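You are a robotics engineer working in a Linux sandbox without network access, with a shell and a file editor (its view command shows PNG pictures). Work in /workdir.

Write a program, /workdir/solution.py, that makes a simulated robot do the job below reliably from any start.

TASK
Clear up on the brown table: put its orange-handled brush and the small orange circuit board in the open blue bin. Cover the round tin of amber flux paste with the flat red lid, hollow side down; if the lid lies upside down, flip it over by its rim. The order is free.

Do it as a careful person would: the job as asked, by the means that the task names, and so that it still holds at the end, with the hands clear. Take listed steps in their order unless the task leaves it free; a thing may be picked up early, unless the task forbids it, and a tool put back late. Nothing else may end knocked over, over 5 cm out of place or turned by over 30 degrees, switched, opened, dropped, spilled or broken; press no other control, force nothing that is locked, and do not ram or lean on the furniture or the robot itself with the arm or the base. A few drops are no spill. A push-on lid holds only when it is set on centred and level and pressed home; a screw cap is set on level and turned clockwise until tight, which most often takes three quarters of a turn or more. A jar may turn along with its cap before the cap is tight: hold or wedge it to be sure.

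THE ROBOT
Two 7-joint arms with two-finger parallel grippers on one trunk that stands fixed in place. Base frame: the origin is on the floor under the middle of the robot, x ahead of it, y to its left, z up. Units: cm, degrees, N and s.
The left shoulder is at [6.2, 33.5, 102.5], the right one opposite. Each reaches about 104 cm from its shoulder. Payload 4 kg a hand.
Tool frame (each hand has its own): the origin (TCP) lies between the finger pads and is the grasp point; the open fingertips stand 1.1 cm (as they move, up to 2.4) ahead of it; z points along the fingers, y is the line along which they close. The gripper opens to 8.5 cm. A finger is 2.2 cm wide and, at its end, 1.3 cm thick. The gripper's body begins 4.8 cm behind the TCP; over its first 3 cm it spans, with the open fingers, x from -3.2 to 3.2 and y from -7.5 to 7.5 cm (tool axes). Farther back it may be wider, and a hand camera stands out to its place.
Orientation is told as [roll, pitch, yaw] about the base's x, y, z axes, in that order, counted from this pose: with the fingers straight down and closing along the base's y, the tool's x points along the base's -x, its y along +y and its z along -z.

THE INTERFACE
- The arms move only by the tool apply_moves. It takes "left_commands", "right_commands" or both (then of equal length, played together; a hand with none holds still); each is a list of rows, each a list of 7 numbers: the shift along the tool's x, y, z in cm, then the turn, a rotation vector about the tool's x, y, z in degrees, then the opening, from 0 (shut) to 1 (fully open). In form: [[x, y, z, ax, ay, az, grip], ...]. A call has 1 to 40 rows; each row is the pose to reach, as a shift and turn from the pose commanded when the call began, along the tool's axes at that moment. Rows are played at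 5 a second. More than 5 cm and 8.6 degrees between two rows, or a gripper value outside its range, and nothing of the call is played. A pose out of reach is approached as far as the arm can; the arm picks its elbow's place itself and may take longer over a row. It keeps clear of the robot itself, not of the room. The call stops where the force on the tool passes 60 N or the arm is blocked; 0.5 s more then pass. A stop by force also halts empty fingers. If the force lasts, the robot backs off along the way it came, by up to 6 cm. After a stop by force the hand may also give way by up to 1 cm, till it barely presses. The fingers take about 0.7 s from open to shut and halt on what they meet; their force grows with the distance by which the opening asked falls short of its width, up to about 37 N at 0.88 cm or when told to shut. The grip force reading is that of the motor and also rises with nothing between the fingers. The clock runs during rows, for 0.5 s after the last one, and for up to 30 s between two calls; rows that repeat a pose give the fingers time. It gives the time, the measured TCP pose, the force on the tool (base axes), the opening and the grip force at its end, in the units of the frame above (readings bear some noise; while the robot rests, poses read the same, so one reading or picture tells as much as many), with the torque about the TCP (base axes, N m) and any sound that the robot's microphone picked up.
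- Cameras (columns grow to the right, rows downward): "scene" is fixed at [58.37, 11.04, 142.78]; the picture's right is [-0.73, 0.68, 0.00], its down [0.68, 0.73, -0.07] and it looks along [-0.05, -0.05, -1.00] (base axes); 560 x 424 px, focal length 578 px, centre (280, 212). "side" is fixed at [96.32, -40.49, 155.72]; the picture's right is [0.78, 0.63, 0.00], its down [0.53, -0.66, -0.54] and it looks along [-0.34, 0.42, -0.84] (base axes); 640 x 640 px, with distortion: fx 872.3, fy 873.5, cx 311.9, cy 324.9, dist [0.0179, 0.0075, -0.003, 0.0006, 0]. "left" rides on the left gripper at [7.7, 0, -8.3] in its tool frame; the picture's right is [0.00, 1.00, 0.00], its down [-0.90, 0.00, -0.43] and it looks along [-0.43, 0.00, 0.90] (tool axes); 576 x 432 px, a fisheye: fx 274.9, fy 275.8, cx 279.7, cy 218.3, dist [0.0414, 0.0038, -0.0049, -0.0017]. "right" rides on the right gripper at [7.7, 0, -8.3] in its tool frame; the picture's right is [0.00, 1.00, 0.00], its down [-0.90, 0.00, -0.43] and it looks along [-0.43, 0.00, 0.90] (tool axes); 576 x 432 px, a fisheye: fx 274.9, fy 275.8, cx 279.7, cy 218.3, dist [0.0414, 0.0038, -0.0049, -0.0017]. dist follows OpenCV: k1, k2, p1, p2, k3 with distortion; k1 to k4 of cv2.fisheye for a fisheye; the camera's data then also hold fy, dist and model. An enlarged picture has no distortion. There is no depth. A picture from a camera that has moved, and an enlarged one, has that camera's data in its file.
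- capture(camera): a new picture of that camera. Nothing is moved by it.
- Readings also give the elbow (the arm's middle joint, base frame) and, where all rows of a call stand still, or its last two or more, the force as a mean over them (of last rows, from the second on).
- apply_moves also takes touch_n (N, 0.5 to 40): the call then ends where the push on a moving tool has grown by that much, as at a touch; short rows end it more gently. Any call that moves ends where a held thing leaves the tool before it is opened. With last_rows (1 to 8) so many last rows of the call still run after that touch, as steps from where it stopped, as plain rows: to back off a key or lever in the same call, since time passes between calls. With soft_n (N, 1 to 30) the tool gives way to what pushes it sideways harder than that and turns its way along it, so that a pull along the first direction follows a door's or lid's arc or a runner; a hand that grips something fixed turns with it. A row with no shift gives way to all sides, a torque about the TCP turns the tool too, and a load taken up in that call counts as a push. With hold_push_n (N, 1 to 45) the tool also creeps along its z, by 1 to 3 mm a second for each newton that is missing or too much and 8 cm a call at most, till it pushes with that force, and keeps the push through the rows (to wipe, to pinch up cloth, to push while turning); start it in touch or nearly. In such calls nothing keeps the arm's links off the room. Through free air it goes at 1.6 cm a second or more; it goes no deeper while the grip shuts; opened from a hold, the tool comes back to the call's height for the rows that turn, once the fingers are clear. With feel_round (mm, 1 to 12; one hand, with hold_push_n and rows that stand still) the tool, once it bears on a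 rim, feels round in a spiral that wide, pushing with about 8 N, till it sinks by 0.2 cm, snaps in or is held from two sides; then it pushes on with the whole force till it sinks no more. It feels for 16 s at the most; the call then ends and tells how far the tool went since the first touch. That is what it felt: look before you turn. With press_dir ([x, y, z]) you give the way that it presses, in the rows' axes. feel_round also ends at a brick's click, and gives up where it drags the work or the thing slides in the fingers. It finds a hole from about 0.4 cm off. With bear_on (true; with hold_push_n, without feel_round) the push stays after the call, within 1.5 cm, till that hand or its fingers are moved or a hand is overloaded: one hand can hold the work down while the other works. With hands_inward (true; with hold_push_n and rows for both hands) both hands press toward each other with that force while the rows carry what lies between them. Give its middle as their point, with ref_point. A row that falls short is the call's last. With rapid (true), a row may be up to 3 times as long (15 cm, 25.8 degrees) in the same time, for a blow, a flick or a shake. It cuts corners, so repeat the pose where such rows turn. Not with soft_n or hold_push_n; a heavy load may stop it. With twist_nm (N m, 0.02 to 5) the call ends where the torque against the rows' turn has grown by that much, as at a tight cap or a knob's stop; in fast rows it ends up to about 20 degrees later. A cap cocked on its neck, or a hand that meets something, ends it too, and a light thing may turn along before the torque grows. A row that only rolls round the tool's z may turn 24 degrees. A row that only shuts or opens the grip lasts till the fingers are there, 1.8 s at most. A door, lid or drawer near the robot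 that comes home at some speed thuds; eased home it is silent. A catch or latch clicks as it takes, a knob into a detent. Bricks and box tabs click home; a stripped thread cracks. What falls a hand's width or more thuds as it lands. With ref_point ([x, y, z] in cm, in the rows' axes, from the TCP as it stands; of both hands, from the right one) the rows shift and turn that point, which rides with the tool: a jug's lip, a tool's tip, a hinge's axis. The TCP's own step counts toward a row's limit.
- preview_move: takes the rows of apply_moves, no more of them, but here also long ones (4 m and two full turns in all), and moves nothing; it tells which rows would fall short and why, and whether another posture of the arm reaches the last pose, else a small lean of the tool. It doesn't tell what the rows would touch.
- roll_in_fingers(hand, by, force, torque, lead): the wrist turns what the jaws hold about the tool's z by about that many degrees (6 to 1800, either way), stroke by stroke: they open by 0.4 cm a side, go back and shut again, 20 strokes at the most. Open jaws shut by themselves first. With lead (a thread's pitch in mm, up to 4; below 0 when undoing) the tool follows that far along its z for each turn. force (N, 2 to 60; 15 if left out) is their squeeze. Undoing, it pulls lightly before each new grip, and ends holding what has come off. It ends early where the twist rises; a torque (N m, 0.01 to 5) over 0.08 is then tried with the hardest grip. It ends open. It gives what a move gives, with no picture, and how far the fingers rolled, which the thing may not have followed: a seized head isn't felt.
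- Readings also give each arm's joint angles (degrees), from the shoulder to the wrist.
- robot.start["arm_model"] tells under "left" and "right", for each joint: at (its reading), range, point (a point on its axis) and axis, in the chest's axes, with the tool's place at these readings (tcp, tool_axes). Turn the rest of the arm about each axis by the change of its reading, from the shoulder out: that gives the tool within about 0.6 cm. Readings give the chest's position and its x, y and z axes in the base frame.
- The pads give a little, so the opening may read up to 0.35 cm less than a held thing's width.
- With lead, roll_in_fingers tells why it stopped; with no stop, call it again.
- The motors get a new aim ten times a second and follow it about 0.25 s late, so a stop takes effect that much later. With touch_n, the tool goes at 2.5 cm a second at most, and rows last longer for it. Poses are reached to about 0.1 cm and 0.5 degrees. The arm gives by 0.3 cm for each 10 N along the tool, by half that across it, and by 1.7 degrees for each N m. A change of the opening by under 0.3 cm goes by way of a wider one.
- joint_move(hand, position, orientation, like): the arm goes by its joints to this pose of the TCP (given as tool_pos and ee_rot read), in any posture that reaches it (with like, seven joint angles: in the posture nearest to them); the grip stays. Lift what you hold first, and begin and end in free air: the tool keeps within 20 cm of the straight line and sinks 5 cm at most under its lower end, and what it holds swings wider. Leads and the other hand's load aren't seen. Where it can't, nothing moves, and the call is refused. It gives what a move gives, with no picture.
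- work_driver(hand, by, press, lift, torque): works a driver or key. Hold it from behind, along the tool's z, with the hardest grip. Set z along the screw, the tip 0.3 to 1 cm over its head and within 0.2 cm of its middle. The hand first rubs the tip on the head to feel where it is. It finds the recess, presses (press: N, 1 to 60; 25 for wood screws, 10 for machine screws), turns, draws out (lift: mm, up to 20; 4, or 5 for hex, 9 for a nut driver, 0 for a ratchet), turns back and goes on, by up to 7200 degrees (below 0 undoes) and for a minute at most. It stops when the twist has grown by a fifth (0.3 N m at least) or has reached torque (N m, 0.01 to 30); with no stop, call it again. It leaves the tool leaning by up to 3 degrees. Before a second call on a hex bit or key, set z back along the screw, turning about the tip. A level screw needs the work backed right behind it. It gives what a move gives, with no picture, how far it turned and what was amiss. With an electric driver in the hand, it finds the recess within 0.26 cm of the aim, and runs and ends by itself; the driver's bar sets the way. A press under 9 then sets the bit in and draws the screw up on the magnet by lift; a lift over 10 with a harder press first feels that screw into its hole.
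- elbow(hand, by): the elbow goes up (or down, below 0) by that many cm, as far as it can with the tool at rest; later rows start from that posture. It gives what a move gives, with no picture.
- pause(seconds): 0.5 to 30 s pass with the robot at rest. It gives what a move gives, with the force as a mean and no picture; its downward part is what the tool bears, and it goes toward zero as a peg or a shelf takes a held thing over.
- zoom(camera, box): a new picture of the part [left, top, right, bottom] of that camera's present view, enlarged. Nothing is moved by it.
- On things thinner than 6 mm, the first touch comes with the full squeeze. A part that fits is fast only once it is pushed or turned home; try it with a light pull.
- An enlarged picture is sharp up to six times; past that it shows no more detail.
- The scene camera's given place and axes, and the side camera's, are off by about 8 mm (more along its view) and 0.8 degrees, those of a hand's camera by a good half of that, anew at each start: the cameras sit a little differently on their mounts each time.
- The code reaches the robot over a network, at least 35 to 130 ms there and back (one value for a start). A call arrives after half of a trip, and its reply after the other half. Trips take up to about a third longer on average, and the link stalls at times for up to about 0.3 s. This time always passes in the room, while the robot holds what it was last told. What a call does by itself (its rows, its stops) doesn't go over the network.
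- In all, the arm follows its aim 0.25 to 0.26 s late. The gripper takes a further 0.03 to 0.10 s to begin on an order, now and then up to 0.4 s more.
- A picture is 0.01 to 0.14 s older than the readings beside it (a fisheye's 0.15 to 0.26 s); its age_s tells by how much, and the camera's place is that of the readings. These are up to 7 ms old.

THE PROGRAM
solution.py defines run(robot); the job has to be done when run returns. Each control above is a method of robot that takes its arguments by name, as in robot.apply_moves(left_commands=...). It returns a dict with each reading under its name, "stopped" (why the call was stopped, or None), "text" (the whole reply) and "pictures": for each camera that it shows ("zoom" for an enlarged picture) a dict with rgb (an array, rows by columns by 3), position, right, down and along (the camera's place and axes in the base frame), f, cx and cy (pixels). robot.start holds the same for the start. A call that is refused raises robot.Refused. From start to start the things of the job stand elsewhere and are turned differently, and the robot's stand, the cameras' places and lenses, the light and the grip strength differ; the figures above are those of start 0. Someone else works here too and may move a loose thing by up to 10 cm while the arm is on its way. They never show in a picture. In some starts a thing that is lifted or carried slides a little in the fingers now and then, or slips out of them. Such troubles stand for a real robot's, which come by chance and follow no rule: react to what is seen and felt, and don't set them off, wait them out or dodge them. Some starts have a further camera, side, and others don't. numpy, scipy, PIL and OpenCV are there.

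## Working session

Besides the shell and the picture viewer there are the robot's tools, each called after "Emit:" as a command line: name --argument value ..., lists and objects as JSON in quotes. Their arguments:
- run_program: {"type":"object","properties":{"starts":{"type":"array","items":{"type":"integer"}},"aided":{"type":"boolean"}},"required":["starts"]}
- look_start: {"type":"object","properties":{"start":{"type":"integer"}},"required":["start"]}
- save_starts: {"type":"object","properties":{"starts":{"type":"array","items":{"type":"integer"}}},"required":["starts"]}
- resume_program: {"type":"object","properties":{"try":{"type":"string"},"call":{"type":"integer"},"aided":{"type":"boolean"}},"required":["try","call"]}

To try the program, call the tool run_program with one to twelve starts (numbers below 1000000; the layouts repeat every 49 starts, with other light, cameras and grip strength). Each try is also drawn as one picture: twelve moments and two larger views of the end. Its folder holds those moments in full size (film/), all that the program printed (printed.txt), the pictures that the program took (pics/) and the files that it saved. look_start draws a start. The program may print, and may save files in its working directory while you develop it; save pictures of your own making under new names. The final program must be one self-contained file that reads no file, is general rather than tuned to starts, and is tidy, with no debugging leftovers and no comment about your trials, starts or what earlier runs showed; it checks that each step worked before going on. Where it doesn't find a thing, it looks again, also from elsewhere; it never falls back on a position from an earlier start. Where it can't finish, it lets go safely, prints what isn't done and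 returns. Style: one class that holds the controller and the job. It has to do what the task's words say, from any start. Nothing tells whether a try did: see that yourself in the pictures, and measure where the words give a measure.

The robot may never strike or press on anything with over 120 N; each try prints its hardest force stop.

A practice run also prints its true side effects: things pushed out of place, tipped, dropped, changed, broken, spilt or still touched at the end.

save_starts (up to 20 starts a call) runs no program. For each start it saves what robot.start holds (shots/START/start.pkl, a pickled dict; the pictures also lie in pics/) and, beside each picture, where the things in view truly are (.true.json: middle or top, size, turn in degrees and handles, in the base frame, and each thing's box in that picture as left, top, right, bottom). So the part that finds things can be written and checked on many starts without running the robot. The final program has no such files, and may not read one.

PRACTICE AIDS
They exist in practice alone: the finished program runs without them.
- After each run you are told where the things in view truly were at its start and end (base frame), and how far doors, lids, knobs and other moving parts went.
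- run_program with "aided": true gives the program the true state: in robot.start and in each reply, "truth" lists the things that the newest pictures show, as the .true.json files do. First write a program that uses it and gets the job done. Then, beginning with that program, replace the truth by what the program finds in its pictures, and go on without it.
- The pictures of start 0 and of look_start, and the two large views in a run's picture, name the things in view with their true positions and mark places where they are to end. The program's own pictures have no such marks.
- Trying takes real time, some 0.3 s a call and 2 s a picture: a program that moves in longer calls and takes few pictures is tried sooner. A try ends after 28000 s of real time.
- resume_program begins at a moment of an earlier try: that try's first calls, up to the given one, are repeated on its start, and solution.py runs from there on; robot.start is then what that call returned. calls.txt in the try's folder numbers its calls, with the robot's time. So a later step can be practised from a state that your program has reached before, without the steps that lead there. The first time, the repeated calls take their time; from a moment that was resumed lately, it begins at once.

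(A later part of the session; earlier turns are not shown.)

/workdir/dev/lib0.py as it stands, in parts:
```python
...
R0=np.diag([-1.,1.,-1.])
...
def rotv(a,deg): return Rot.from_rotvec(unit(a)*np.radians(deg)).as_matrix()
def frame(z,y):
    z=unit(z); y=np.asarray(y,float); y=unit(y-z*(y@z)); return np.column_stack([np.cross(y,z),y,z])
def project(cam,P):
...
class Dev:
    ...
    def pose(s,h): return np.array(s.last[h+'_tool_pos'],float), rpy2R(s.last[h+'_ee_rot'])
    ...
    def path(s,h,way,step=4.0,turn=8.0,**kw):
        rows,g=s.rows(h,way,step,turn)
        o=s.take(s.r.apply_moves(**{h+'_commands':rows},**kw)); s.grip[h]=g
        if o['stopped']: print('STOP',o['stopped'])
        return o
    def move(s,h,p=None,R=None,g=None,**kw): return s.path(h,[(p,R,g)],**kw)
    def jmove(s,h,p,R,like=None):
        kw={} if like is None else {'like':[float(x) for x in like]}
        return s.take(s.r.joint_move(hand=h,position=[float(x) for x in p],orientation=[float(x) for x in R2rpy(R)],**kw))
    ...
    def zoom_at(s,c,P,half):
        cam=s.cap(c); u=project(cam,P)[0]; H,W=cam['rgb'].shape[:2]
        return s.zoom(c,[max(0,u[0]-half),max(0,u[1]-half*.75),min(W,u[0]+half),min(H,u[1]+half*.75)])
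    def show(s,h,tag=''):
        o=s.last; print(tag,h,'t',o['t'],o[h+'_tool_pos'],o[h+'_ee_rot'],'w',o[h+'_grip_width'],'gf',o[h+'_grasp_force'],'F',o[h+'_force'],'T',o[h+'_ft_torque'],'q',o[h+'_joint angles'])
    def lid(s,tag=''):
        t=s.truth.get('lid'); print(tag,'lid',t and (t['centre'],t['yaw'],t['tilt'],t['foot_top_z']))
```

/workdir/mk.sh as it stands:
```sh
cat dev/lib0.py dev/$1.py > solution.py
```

Emit:
run_program --starts '[2]'

```text
start 2: the program ran to its end; ended at 30 s after 39 calls; force stops 0; side effects: none; picture: runs/005_start2/film.png
truly, at the start (base frame, cm): flat brush middle [49.1, 2.7, 38.5], turned 16.0 degrees; parts bin middle [68.5, 17.5, 44.2], turned 0.0 degrees; audio board middle [55.1, -2.5, 38.7], turned -89.0 degrees; lid middle [51.1, 17.5, 38.8], turned -90.0 degrees; tin of flux paste middle [65.5, -0.3, 38.8], turned 111.0 degrees; piece of sleeving middle [44.7, -5.4, 38.3]; brass lug middle [49.5, -1.2, 38.1], turned -89.0 degrees; brown table middle [55.9, 9.1, 19.0], turned -90.0 degrees; fan rotor middle [56.3, -38.0, 39.4], turned to -0.0 degrees (shut 0.0, open 360.0)
truly, at the end (base frame, cm): flat brush middle [49.1, 2.7, 38.5], turned 16.0 degrees; parts bin middle [68.5, 17.5, 44.2], turned 0.0 degrees; audio board middle [55.1, -2.5, 38.7], turned -89.0 degrees; lid middle [51.1, 17.5, 38.8], turned -90.0 degrees; tin of flux paste middle [65.5, -0.3, 38.8], turned 111.0 degrees; screw middle [42.2, 2.6, 38.3], turned -170.0 degrees; brass lug middle [49.5, -1.2, 38.1], turned -89.0 degrees; piece of sleeving middle [44.7, -5.4, 38.3]; brown table middle [55.9, 9.1, 19.0], turned -90.0 degrees
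truly, parts that move: fan rotor turns from 0 (shut) to 360 (open) degrees: -0 at the start, -0 to -0 on the way, -0 at the end
[[-0.         -1.          0.        ]
 [-0.4305111   0.          0.90258528]
 [-0.90258528  0.         -0.4305111 ]] [0.00000000e+00 9.97446528e-01 6.51685143e-04]
right hand would fall short: row 11, 12, 13, 14 (row 11: joint 7 at its end (1 is at the shoulder); short by 0.4 cm and 6.0 degrees; another posture of the arm reaches the last pose)
 right t 9.8 [48.02, -13.25, 83.35] [0.0, -64.3, 90.0] w 8.52 gf 0.0 F [-1.2, 0.1, -0.3] T [0.02, 0.02, -0.01] q [-13.0, 54.5, -2.7, 109.7, -71.0, 66.4, -17.4]
t: 9.8
left_tool_pos: [47.98, 18.03, 70.02]
left_ee_rot: [-0.1, 0.0, 0.0]
left_force: [-0.5, -0.4, 0.6]
left_ft_torque: [0.01, 0.01, 0.03]
left_grip_width: 8.53
left_grasp_force: 0.1
left_joint angles: [3.7, 52.9, -23.8, 106.3, 40.6, 29.5, 124.7]
left_elbow: [39.54, 31.51, 127.99]
right_tool_pos: [48.02, -13.25, 83.35]
right_ee_rot: [0.0, -64.3, 90.0]
right_force: [-1.2, 0.1, -0.3]
right_ft_torque: [0.02, 0.02, -0.01]
right_grip_width: 8.52
right_grasp_force: 0.0
right_joint angles: [-13.0, 54.5, -2.7, 109.7, -71.0, 66.4, -17.4]
right_elbow: [39.13, -41.41, 127.15]
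chest position: [0.02, -0.02, 102.46]
chest axes: [[1.0, 0.0, 0.0], [0.0, 1.0, 0.0], [0.0, 0.0, 1.0]]
 left t 12.1 [48.08, 18.02, 70.01] [-0.1, 0.0, 0.0] w 8.53 gf 0.0 F [-0.9, -0.2, -0.1] T [0.0, 0.01, 0.0] q [3.7, 52.9, -23.8, 106.1, 40.5, 29.7, 124.8]
 left t 15.2 [47.99, 17.95, 69.97] [0.4, -0.1, 0.0] w 0.8 gf 0.1 F [0.1, 0.5, -0.6] T [-0.01, 0.02, -0.02] q [4.4, 52.9, -23.4, 106.1, 40.7, 29.8, 124.2]
 left t 20.3 [47.97, 17.98, 69.97] [-0.1, 0.1, -79.6] w 0.8 gf 0.1 F [-0.1, 0.2, -0.3] T [0.01, -0.01, -0.01] q [-21.1, 90.6, -85.4, 105.2, 91.7, 85.8, 175.4]
 left t 23.4 [47.95, 17.98, 69.97] [0.4, -0.1, -79.6] w 2.32 gf 0.1 F [0.6, 1.1, 0.5] T [0.0, 0.01, -0.01] q [-21.2, 91.5, -86.2, 105.7, 92.8, 86.8, 175.0]
 left t 26.5 [47.93, 18.08, 69.99] [0.4, -0.1, -79.6] w 5.34 gf 0.0 F [0.3, 0.1, -0.6] T [0.01, 0.02, -0.02] q [-21.4, 92.1, -87.0, 105.8, 93.2, 87.7, 175.1]
 left t 29.6 [47.95, 18.2, 69.97] [0.4, -0.1, -79.6] w 7.71 gf 0.1 F [-0.2, -0.5, 0.9] T [-0.01, -0.01, 0.02] q [-21.5, 92.1, -87.0, 105.8, 93.2, 87.6, 175.2]
```

```bash
cd /workdir; ls runs/005_start2; cat > dev/vg.py <<'E'
import sys; sys.path.insert(0,'dev')
from lib0 import *
out=pickle.load(open('runs/005_start2/grip.pkl','rb'))
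ims=[]
for i in (0,2,4,10,3,5,11):
    z,(p,R),w=out[i]
    big=i%2==0
    S=18 if big else 45
    ax=R[:,0] if i<4 else R[:,1]
    hw=14 if big else 5.6; top=-30 if big else -8.4; bot=5 if big else 5.6
    u,v=np.meshgrid(np.arange(-hw,hw,1/S),np.arange(top,bot,1/S))
    P=p+u.reshape(-1,1)*ax+v.reshape(-1,1)*R[:,2]
    m=project(z,P).astype(np.float32).reshape(*u.shape,2)
    im=cv2.remap(z['rgb'][:,:,::-1],m[...,0],m[...,1],cv2.INTER_LINEAR)
    im=(255*(im/255.)**0.55).astype(np.uint8)
    st=2 if big else 1
    for k in range(-30,30,st):
        x=int((k+hw)*S); y=int((k-top)*S)
        cv2.line(im,(x,0),(x,1000),(0,255,255) if k==0 else (0,160,0),1); cv2.line(im,(0,y),(1000,y),(0,255,255) if k==0 else (0,160,0),1)
        cv2.putText(im,str(k),(x,12),0,.4,(0,0,255),1);cv2.putText(im,str(k),(0,y),0,.4,(0,0,255),1)
    cv2.putText(im,f'w={w}',(200,620),0,.7,(0,0,255),2)
    ims.append(im[:630,:504])
ims.append(ims[0]*0)
cv2.imwrite('v1.png',np.vstack([np.hstack(ims[:4]),np.hstack(ims[4:])]))
E
python3 dev/vg.py
```

```text
calls.txt
film
film.png
grip.pkl
pics
printed.txt
solution.py
```

View /workdir/v1.png

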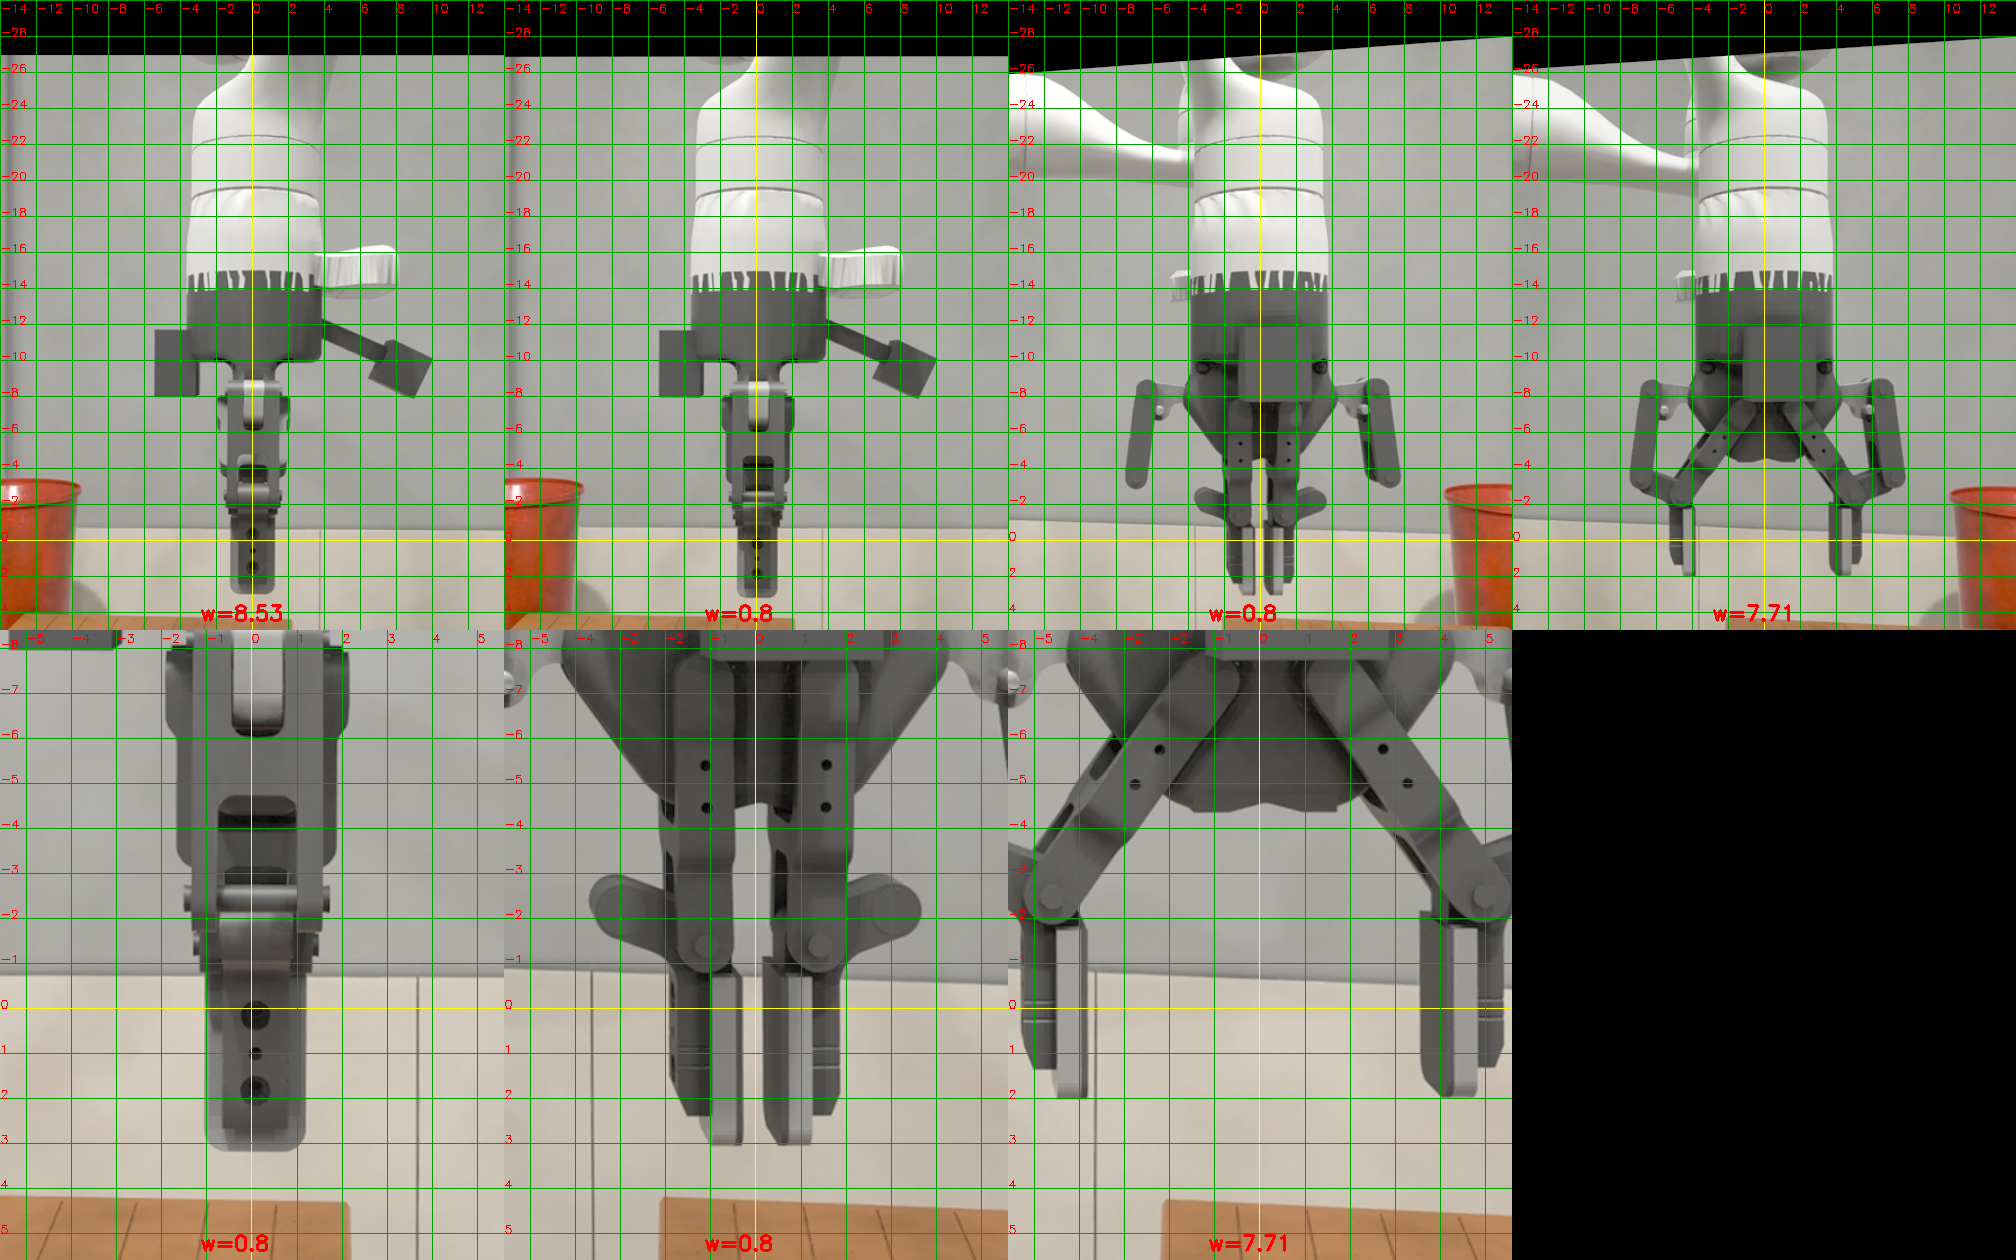

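```bash
cd /workdir; cat > dev/e3.py <<'E'
def run(robot):
    d=Dev(robot); h='left'
    P=np.array([46,14,38.])
    def probe(R,g,z0,tag):
        d.move(h,P+[0,0,z0+1],R,g); d.move(h,P+[0,0,z0],R,g)
        o=d.move(h,P+[0,0,0],R,g,step=0.25,touch_n=3)
        p,Rm=d.pose(h)
        print(tag,'w',o[h+'_grip_width'],'h %.2f'%(p[2]-38),'down dir in tool',np.round(-Rm[2],3),'F',o[h+'_force'],'T(tool)',np.round(Rm.T@o[h+'_ft_torque'],3),o[h+'_joint angles'])
        d.move(h,P+[0,0,11],R,g)
    R=rotv([0,0,1],180)@R0
    d.jmove(h,P+[0,0,25],R0); d.show(h)
    for g in (0.2,0.5):
        for t in (0,15,30,45,55,65,75,82):
            probe(rotv([1,0,0],-t)@R0,g,min(9,4+t/10),f'roll {t}')
    for t in (0,):
        probe(R0,1.0,4,'open'); probe(R0,0.0,4,'shut')
E
sh mk.sh e3
```

```text
(no output)
```

Emit:
run_program --starts '[3]'

```text
start 3: the program crashed; ended at 38 s after 24 calls; force stops 0; side effects: none; picture: runs/006_start3/film.png
truly, at the start (base frame, cm): flat brush middle [54.1, 2.7, 38.5], turned 16.0 degrees; parts bin middle [67.1, 21.4, 44.2], turned 81.0 degrees; audio board middle [59.1, -7.6, 38.7], turned -99.0 degrees; lid middle [63.5, 18.5, 46.5], turned -99.0 degrees; tin of flux paste middle [69.5, -2.6, 38.8], turned 84.0 degrees; piece of sleeving middle [49.7, -5.4, 38.3]; brass lug middle [54.5, -1.2, 38.1], turned -89.0 degrees; screw middle [47.2, 2.6, 38.3], turned -170.0 degrees; fan rotor middle [61.3, -38.0, 39.4], turned to -0.0 degrees (shut 0.0, open 360.0)
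truly, at the end (base frame, cm): flat brush middle [54.1, 2.7, 38.5], turned 16.0 degrees; parts bin middle [67.1, 21.4, 44.2], turned 81.0 degrees; audio board middle [59.1, -7.6, 38.7], turned -99.0 degrees; lid middle [63.5, 18.5, 46.5], turned -99.0 degrees; tin of flux paste middle [69.5, -2.6, 38.8], turned 84.0 degrees; screw middle [47.2, 2.6, 38.3], turned -170.0 degrees; brass lug middle [54.5, -1.2, 38.1], turned -89.0 degrees; piece of sleeving middle [49.7, -5.4, 38.3]; brown table middle [60.9, 9.1, 19.0], turned -90.0 degrees; fan rotor middle [61.3, -38.0, 39.4], turned to -0.0 degrees (shut 0.0, open 360.0)
truly, parts that move: fan rotor turns from 0 (shut) to 360 (open) degrees: -0 at the start, -0 to -0 on the way, -0 at the end
ce on the tool changed by as much as was asked; the commanded pose now lies on the row's line, as far along as the tool got
roll 0 w 1.7 h 2.41 down dir in tool [-0.     0.005  1.   ] F [-0.1, -0.6, -0.1] T(tool) [-0.01 -0.02 -0.01] [21.9, 89.9, -4.5, 86.6, 51.2, 5.4, 107.0]
STOP stopped in row 13 (left hand): the force on the tool changed by as much as was asked; the commanded pose now lies on the row's line, as far along as the tool got
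roll 15 w 1.7 h 2.76 down dir in tool [-0.003  0.261  0.965] F [-0.4, -0.2, -0.3] T(tool) [0.01  0.027 0.024] [8.0, 91.4, -9.3, 90.0, 59.8, -6.5, 112.4]
STOP stopped in row 19 (left hand): the force on the tool changed by as much as was asked; the commanded pose now lies on the row's line, as far along as the tool got
roll 30 w 1.7 h 2.98 down dir in tool [-0.003  0.503  0.864] F [0.8, 0.4, -0.2] T(tool) [-0.01  -0.025  0.037] [-20.8, 103.4, -33.7, 87.8, 81.5, 5.8, 123.3]
STOP stopped in row 24 (left hand): the force on the tool changed by as much as was asked; the commanded pose now lies on the row's line, as far along as the tool got
roll 45 w 1.7 h 2.99 down dir in tool [0.003 0.707 0.707] F [-0.9, 0.8, 0.4] T(tool) [0.02  0.021 0.021] [-44.2, 124.3, -57.7, 79.8, 70.2, 28.8, 165.8]
roll 55 w 1.7 h 9.26 down dir in tool [0.003 0.812 0.584] F [-0.4, -0.1, 0.8] T(tool) [-0.01   0.012 -0.016] [-51.4, 126.0, -63.8, 83.0, 63.2, 36.9, 175.4]
Traceback (most recent call last):
  File "solution.py", line 76, in run
    probe(rotv([1,0,0],-t)@R0,g,min(9,4+t/10),f'roll {t}')
    ~~~~~^^^^^^^^^^^^^^^^^^^^^^^^^^^^^^^^^^^^^^^^^^^^^^^^^
  File "solution.py", line 68, in probe
    o=d.move(h,P+[0,0,0],R,g,step=0.25,touch_n=3)
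  File "solution.py", line 48, in move
    def move(s,h,p=None,R=None,g=None,**kw): return s.path(h,[(p,R,g)],**kw)
                                                    ~~~~~~^^^^^^^^^^^^^^^^^^
  File "solution.py", line 45, in path
    o=s.take(s.r.apply_moves(**{h+'_commands':rows},**kw)); s.grip[h]=g
             ~~~~~~~~~~~~~~~^^^^^^^^^^^^^^^^^^^^^^^^^^^^^
Refused: the rows must be a list of 1 to 40 entries
```

```bash
cd /workdir; cat $(ls -d runs/* | tail -1)/printed.txt | cut -c1-220
```

```text
 left t 2.0 [45.98, 14.02, 63.02] [-0.2, 0.0, 0.0] w 8.52 gf 0.1 F [0.3, -0.8, 0.1] T [0.0, 0.0, -0.04] q [13.7, 60.7, -16.9, 105.5, 45.5, 20.6, 114.3]
STOP stopped in row 8 (left hand): the force on the tool changed by as much as was asked; the commanded pose now lies on the row's line, as far along as the tool got
roll 0 w 1.7 h 2.41 down dir in tool [-0.     0.005  1.   ] F [-0.1, -0.6, -0.1] T(tool) [-0.01 -0.02 -0.01] [21.9, 89.9, -4.5, 86.6, 51.2, 5.4, 107.0]
STOP stopped in row 13 (left hand): the force on the tool changed by as much as was asked; the commanded pose now lies on the row's line, as far along as the tool got
roll 15 w 1.7 h 2.76 down dir in tool [-0.003  0.261  0.965] F [-0.4, -0.2, -0.3] T(tool) [0.01  0.027 0.024] [8.0, 91.4, -9.3, 90.0, 59.8, -6.5, 112.4]
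STOP stopped in row 19 (left hand): the force on the tool changed by as much as was asked; the commanded pose now lies on the row's line, as far along as the tool got
roll 30 w 1.7 h 2.98 down dir in tool [-0.003  0.503  0.864] F [0.8, 0.4, -0.2] T(tool) [-0.01  -0.025  0.037] [-20.8, 103.4, -33.7, 87.8, 81.5, 5.8, 123.3]
STOP stopped in row 24 (left hand): the force on the tool changed by as much as was asked; the commanded pose now lies on the row's line, as far along as the tool got
roll 45 w 1.7 h 2.99 down dir in tool [0.003 0.707 0.707] F [-0.9, 0.8, 0.4] T(tool) [0.02  0.021 0.021] [-44.2, 124.3, -57.7, 79.8, 70.2, 28.8, 165.8]
roll 55 w 1.7 h 9.26 down dir in tool [0.003 0.812 0.584] F [-0.4, -0.1, 0.8] T(tool) [-0.01   0.012 -0.016] [-51.4, 126.0, -63.8, 83.0, 63.2, 36.9, 175.4]
Traceback (most recent call last):
  File "solution.py", line 76, in run
    probe(rotv([1,0,0],-t)@R0,g,min(9,4+t/10),f'roll {t}')
    ~~~~~^^^^^^^^^^^^^^^^^^^^^^^^^^^^^^^^^^^^^^^^^^^^^^^^^
  File "solution.py", line 68, in probe
    o=d.move(h,P+[0,0,0],R,g,step=0.25,touch_n=3)
  File "solution.py", line 48, in move
    def move(s,h,p=None,R=None,g=None,**kw): return s.path(h,[(p,R,g)],**kw)
                                                    ~~~~~~^^^^^^^^^^^^^^^^^^
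  File "solution.py", line 45, in path
    o=s.take(s.r.apply_moves(**{h+'_commands':rows},**kw)); s.grip[h]=g
             ~~~~~~~~~~~~~~~^^^^^^^^^^^^^^^^^^^^^^^^^^^^^
Refused: the rows must be a list of 1 to 40 entries
```

```bash
cd /workdir; cat >> dev/lib0.py <<'E'

def turn_matrices(axis, angles):
    K=np.array([[0,-axis[2],axis[1]],[axis[2],0,-axis[0]],[-axis[1],axis[0],0]])
    a=np.radians(angles)[:,None,None]
    return np.eye(3)+np.sin(a)*K+(1-np.cos(a))*(K@K)
def fk(m,q):
    n=len(q); R=np.tile(np.eye(3),(n,1,1)); t=np.tile(m['chest'],(n,1)); pts=[];axs=[]
    for j in range(7):
        pts.append(R@m['point'][j]+t); axs.append(R@m['axis'][j])
        R=R@turn_matrices(m['axis'][j],q[:,j]-m['at'][j]); t=pts[-1]-R@m['point'][j]
    return R@m['tcp']+t,R@m['tool'],np.stack(pts,1),np.stack(axs,1)
def ik(m,q,p,R,iters=40,relax=0.05):
    q=np.array(q,float); lo,hi=m['range'].T; mid=(lo+hi)/2; half=(hi-lo)/2
    for i in range(iters+1):
        pp,RR,pts,axs=fk(m,q)
        e=np.hstack([(p-pp)/30,Rot.from_matrix(R@RR.transpose(0,2,1)).as_rotvec()])
        if i==iters: break
        J=np.concatenate([np.cross(axs,pp[:,None]-pts)/30,axs],2).transpose(0,2,1)
        Ji=J.transpose(0,2,1)@np.linalg.inv(J@J.transpose(0,2,1)+2e-3*np.eye(6))
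        u=(q-mid)/half; g=-(relax if i<iters-6 else 0)*u**5; g[:,3]=0
        dq=np.degrees((Ji@(e[...,None]-J@g[...,None]))[...,0]+g)
        dq*=np.minimum(1,25/np.abs(dq).max(1,keepdims=True).clip(1e-9))
        q=q+dq
        q[:,::2]=(q[:,::2]+180)%360-180
        q[:,1::2]=np.clip(q[:,1::2],lo[1::2],hi[1::2])
    ok=(np.linalg.norm(e[:,:3],axis=1)*30<0.3)&(np.linalg.norm(e[:,3:],axis=1)<0.02)
    return q,ok,pts
def arm(start,h):
    a=start['arm_model'][h]; m={k:np.array(a[k],float) for k in ('at','range','point','axis','tcp')}
    m['axis']/=np.linalg.norm(m['axis'],axis=1,keepdims=True)
    m['tool']=Rot.from_matrix(np.array(a['tool_axes']).T).as_matrix(); m['chest']=np.array(start['chest position']); return m
import itertools
SEEDS=np.array([[a,80,c,80,e,f,g] for a,c,e,f,g in itertools.product((-30,30),(-50,0,50),(-100,0,100),(-50,50),(-90,90))],float)
def posture(m,p,R,now=None):
    q,ok,pts=ik(m,SEEDS,np.asarray(p,float),R)
    lo,hi=m['range'].T; mar=np.minimum(q-lo,hi-q); mar[:,3]+=30
    cost=(np.maximum(0,50-mar)**2).sum(1)/100+np.maximum(0,25-abs(q[:,5]))/3-pts[:,3,2]/5+np.maximum(0,25-pts[:,3,0])
    if now is not None: cost+=np.abs(q-now).sum(1)/100
    cost[~ok|(mar.min(1)<3)]=1e9
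    i=np.argmin(cost); return q[i] if cost[i]<1e8 else None
def _jm(s,h,p,R):
    q=posture(arm(s.r.start,h),p,R,np.array(s.last[h+'_joint angles'])); 
    o=s.jmove(h,p,R,q); print('jm',h,None if q is None else q.round(),o[h+'_joint angles']); return o
Dev.jm=_jm
E
cat > dev/e3.py <<'E'
def run(robot):
    d=Dev(robot); h='left'
    P=np.array([47,12,38.])
    def probe(R,g,z0,tag):
        d.move(h,P+[0,0,z0+1],R,g); d.move(h,P+[0,0,z0],R,g)
        if d.pose(h)[0][2]>38+z0+1: print('short');d.show(h);return
        o=d.move(h,P+[0,0,0],R,g,step=0.3,touch_n=3)
        p,Rm=d.pose(h)
        print(tag,'w',o[h+'_grip_width'],'h %.2f'%(p[2]-38),'down dir in tool',np.round(-Rm[2],3),o[h+'_joint angles'])
        d.move(h,P+[0,0,11],R,g)
    Y=rotv([0,0,1],35)
    d.jm(h,P+[0,0,25],Y@rotv([1,0,0],-60)@R0); d.show(h)
    for g in (0.2,0.5,0.0):
        for t in (45,55,62,69,76,82):
            probe(Y@rotv([1,0,0],-t)@R0,g,9,f'roll {t}')
E
sh mk.sh e3; sed -i "s/print('STOP',o\['stopped'\])/print('STOP',o['stopped'][:70])/" dev/lib0.py solution.py
```

```text
(no output)
```

Emit:
run_program --starts '[3]'

```text
start 3: the program ran to its end; ended at 140 s after 73 calls; force stops 0; side effects: none; picture: runs/007_start3/film.png
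truly, at the start (base frame, cm): flat brush middle [54.1, 2.7, 38.5], turned 16.0 degrees; parts bin middle [67.1, 21.4, 44.2], turned 81.0 degrees; audio board middle [59.1, -7.6, 38.7], turned -99.0 degrees; lid middle [63.5, 18.5, 46.5], turned -99.0 degrees; tin of flux paste middle [69.5, -2.6, 38.8], turned 84.0 degrees; piece of sleeving middle [49.7, -5.4, 38.3]; brass lug middle [54.5, -1.2, 38.1], turned -89.0 degrees; screw middle [47.2, 2.6, 38.3], turned -170.0 degrees; fan rotor middle [61.3, -38.0, 39.4], turned to -0.0 degrees (shut 0.0, open 360.0)
truly, at the end (base frame, cm): flat brush middle [54.1, 2.7, 38.5], turned 16.0 degrees; parts bin middle [67.1, 21.4, 44.2], turned 81.0 degrees; audio board middle [59.1, -7.6, 38.7], turned -99.0 degrees; lid middle [63.5, 18.5, 46.5], turned -99.0 degrees; tin of flux paste middle [69.5, -2.6, 38.8], turned 84.0 degrees; screw middle [47.2, 2.6, 38.3], turned -170.0 degrees; brass lug middle [54.5, -1.2, 38.1], turned -89.0 degrees; piece of sleeving middle [49.7, -5.4, 38.3]; brown table middle [60.9, 9.1, 19.0], turned -90.0 degrees; fan rotor middle [61.3, -38.0, 39.4], turned to -0.0 degrees (shut 0.0, open 360.0)
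truly, parts that move: fan rotor turns from 0 (shut) to 360 (open) degrees: -0 at the start, -0 to -0 on the way, -0 at the end
as muc
roll 69 w 1.64 h 3.86 down dir in tool [-0.002  0.933  0.36 ] [-11.8, 119.3, -4.1, 83.4, 60.9, -75.4, 113.1]
STOP stopped in row 19 (left hand): the force on the tool changed by as muc
roll 76 w 1.65 h 4.17 down dir in tool [-0.003  0.969  0.245] [-13.7, 123.8, -4.0, 76.5, 66.2, -80.3, 110.4]
roll 82 w 1.65 h 5.65 down dir in tool [0.003 0.99  0.143] [-6.7, 125.9, 2.8, 73.1, 59.9, -93.3, 105.6]
STOP stopped in row 20 (left hand): the force on the tool changed by as muc
roll 45 w 4.31 h 3.77 down dir in tool [-0.     0.708  0.706] [7.4, 103.6, 1.5, 99.3, 37.0, -63.2, 107.6]
STOP stopped in row 19 (left hand): the force on the tool changed by as muc
roll 55 w 4.31 h 3.89 down dir in tool [-0.002  0.817  0.576] [2.9, 109.6, 2.0, 95.0, 43.6, -72.9, 108.8]
STOP stopped in row 17 (left hand): the force on the tool changed by as muc
roll 62 w 4.31 h 4.43 down dir in tool [-0.     0.88   0.474] [-0.3, 113.6, 2.4, 91.3, 48.3, -79.1, 109.1]
STOP stopped in row 16 (left hand): the force on the tool changed by as muc
roll 69 w 4.31 h 4.95 down dir in tool [-0.     0.934  0.358] [-3.3, 117.8, 2.7, 85.8, 53.2, -84.6, 108.5]
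STOP stopped in row 14 (left hand): the force on the tool changed by as muc
roll 76 w 4.31 h 5.37 down dir in tool [-0.     0.97   0.244] [-5.5, 122.1, 2.5, 79.7, 57.2, -89.3, 107.5]
STOP stopped in row 14 (left hand): the force on the tool changed by as muc
roll 82 w 4.31 h 5.67 down dir in tool [0.002 0.99  0.139] [-6.4, 126.0, 2.9, 72.8, 59.5, -93.6, 105.1]
STOP stopped in row 25 (left hand): the force on the tool changed by as muc
roll 45 w 0.0 h 2.31 down dir in tool [0.002 0.708 0.706] [7.0, 105.4, 1.3, 96.7, 37.5, -62.3, 107.7]
STOP stopped in row 24 (left hand): the force on the tool changed by as muc
roll 55 w 0.0 h 2.51 down dir in tool [0.003 0.819 0.574] [2.3, 111.7, 1.7, 92.5, 43.6, -72.7, 109.0]
STOP stopped in row 23 (left hand): the force on the tool changed by as muc
roll 62 w 0.0 h 2.75 down dir in tool [-0.002  0.883  0.469] [-0.6, 115.8, 1.8, 87.6, 48.4, -78.0, 108.3]
STOP stopped in row 22 (left hand): the force on the tool changed by as muc
roll 69 w 0.0 h 2.99 down dir in tool [0.003 0.932 0.362] [-3.2, 120.2, 2.3, 81.9, 53.2, -83.2, 107.7]
STOP stopped in row 21 (left hand): the force on the tool changed by as muc
roll 76 w 0.0 h 3.20 down dir in tool [-0.002  0.971  0.24 ] [-6.0, 125.1, 2.5, 74.2, 57.8, -87.9, 105.5]
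roll 82 w 0.0 h 5.65 down dir in tool [0.005 0.99  0.137] [-6.4, 126.1, 3.0, 72.8, 59.4, -93.9, 105.4]
```

```bash
cd /workdir; cat $(ls -d runs/* | tail -1)/printed.txt | grep -v STOP| cut -c1-220
```

```text
jm left [-11.  87.  -9. 125.  48. -70. 125.] [-11.4, 86.9, -9.2, 125.0, 48.1, -69.8, 125.1]
 left t 6.3 [46.98, 11.99, 62.99] [-59.7, -0.2, 34.8] w 8.52 gf 0.1 F [0.2, -0.7, 0.0] T [-0.01, -0.01, -0.04] q [-11.4, 86.9, -9.2, 125.0, 48.1, -69.8, 125.1]
roll 45 w 1.68 h 2.99 down dir in tool [-0.     0.703  0.711] [-1.2, 105.1, -6.6, 98.1, 38.3, -55.8, 118.0]
roll 55 w 1.68 h 3.17 down dir in tool [0.    0.819 0.574] [-6.4, 111.3, -5.7, 93.4, 48.4, -64.8, 117.1]
roll 62 w 1.68 h 3.53 down dir in tool [-0.     0.88   0.476] [-9.2, 115.0, -4.8, 89.3, 54.5, -70.2, 115.5]
roll 69 w 1.64 h 3.86 down dir in tool [-0.002  0.933  0.36 ] [-11.8, 119.3, -4.1, 83.4, 60.9, -75.4, 113.1]
roll 76 w 1.65 h 4.17 down dir in tool [-0.003  0.969  0.245] [-13.7, 123.8, -4.0, 76.5, 66.2, -80.3, 110.4]
roll 82 w 1.65 h 5.65 down dir in tool [0.003 0.99  0.143] [-6.7, 125.9, 2.8, 73.1, 59.9, -93.3, 105.6]
roll 45 w 4.31 h 3.77 down dir in tool [-0.     0.708  0.706] [7.4, 103.6, 1.5, 99.3, 37.0, -63.2, 107.6]
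roll 55 w 4.31 h 3.89 down dir in tool [-0.002  0.817  0.576] [2.9, 109.6, 2.0, 95.0, 43.6, -72.9, 108.8]
roll 62 w 4.31 h 4.43 down dir in tool [-0.     0.88   0.474] [-0.3, 113.6, 2.4, 91.3, 48.3, -79.1, 109.1]
roll 69 w 4.31 h 4.95 down dir in tool [-0.     0.934  0.358] [-3.3, 117.8, 2.7, 85.8, 53.2, -84.6, 108.5]
roll 76 w 4.31 h 5.37 down dir in tool [-0.     0.97   0.244] [-5.5, 122.1, 2.5, 79.7, 57.2, -89.3, 107.5]
roll 82 w 4.31 h 5.67 down dir in tool [0.002 0.99  0.139] [-6.4, 126.0, 2.9, 72.8, 59.5, -93.6, 105.1]
roll 45 w 0.0 h 2.31 down dir in tool [0.002 0.708 0.706] [7.0, 105.4, 1.3, 96.7, 37.5, -62.3, 107.7]
roll 55 w 0.0 h 2.51 down dir in tool [0.003 0.819 0.574] [2.3, 111.7, 1.7, 92.5, 43.6, -72.7, 109.0]
roll 62 w 0.0 h 2.75 down dir in tool [-0.002  0.883  0.469] [-0.6, 115.8, 1.8, 87.6, 48.4, -78.0, 108.3]
roll 69 w 0.0 h 2.99 down dir in tool [0.003 0.932 0.362] [-3.2, 120.2, 2.3, 81.9, 53.2, -83.2, 107.7]
roll 76 w 0.0 h 3.20 down dir in tool [-0.002  0.971  0.24 ] [-6.0, 125.1, 2.5, 74.2, 57.8, -87.9, 105.5]
roll 82 w 0.0 h 5.65 down dir in tool [0.005 0.99  0.137] [-6.4, 126.1, 3.0, 72.8, 59.4, -93.9, 105.4]
```

```bash
cd /workdir; cat > dev/e4.py <<'E'
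import os
def nxt(opts):
    for i,o in enumerate(opts):
        try:
            os.mkdir(f'/workdir/dev/cnt/{i}'); return o
        except FileExistsError: pass
def run(robot):
    d=Dev(robot); h='right'
    phi,dep=nxt([(0,1.8),(20,1.2),(35,0.8),(48,0.6)])
    print('phi',phi,os.getcwd())
    E=np.array([54.4,12.5,51.5])   # skirt lower edge
    R=frame(rotv([0,1,0],phi)@[1,0,0],[0,0,-1]); z=R[:,2]; y=R[:,1]  # +y finger is lower
    w=4.5; g=w/8.5
    def tcp(w,gap): return E+z*(dep-2.3)-y*(w/2-gap)
    d.move('left',[50,30,72],R0)
    d.jm(h,tcp(w,.6)-z*6+[0,0,12],R)
    d.move(h,tcp(w,.6)-z*6,R,g)
    d.move(h,tcp(w,.6),R,g,step=1,touch_n=4); d.show(h); 
    def look(tag):
        d.show(h,tag); d.zoom_at('left',E+[2,0,0],70); d.lid(tag)
    Rl=frame([0,-1,-0.55],[1,0,0]); 
    if Rl[2,0]<0: Rl=Rl@np.diag([-1,-1,1])
    Rl=frame([0,-1,-0.0],[0,0,1]); Rl=frame([0.45,-1,-0.0],[0,0,1])
    if Rl[0,0]<0: Rl=Rl@np.diag([-1,-1,1])
    try: d.jm('left',[52,38,62],frame([0.1,-1,-0.1],[1,0,0])@np.diag([1,1,1]))
    except Exception as e: print(e)
    look('open')
    d.path(h,[(tcp(1.7,0),R,0.2)],step=0.3); look('1.7')
    d.path(h,[(None,None,0.0),(None,None,0),(None,None,0)]); look('shut')
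    d.move(h,tcp(1.7,0)+[0,0,3],R,0,step=0.5); look('lift3')
    d.move(h,tcp(1.7,0)+[0,0,10],R,0,step=1); look('lift10')
    d.move(h,tcp(1.7,0)+[-5,-10,14],R,0); d.move(h,tcp(1.7,0)+[0,0,10],R,0); look('moved')
E
sh mk.sh e4; rm -rf dev/cnt; mkdir -m 777 dev/cnt
```

```text
(no output)
```

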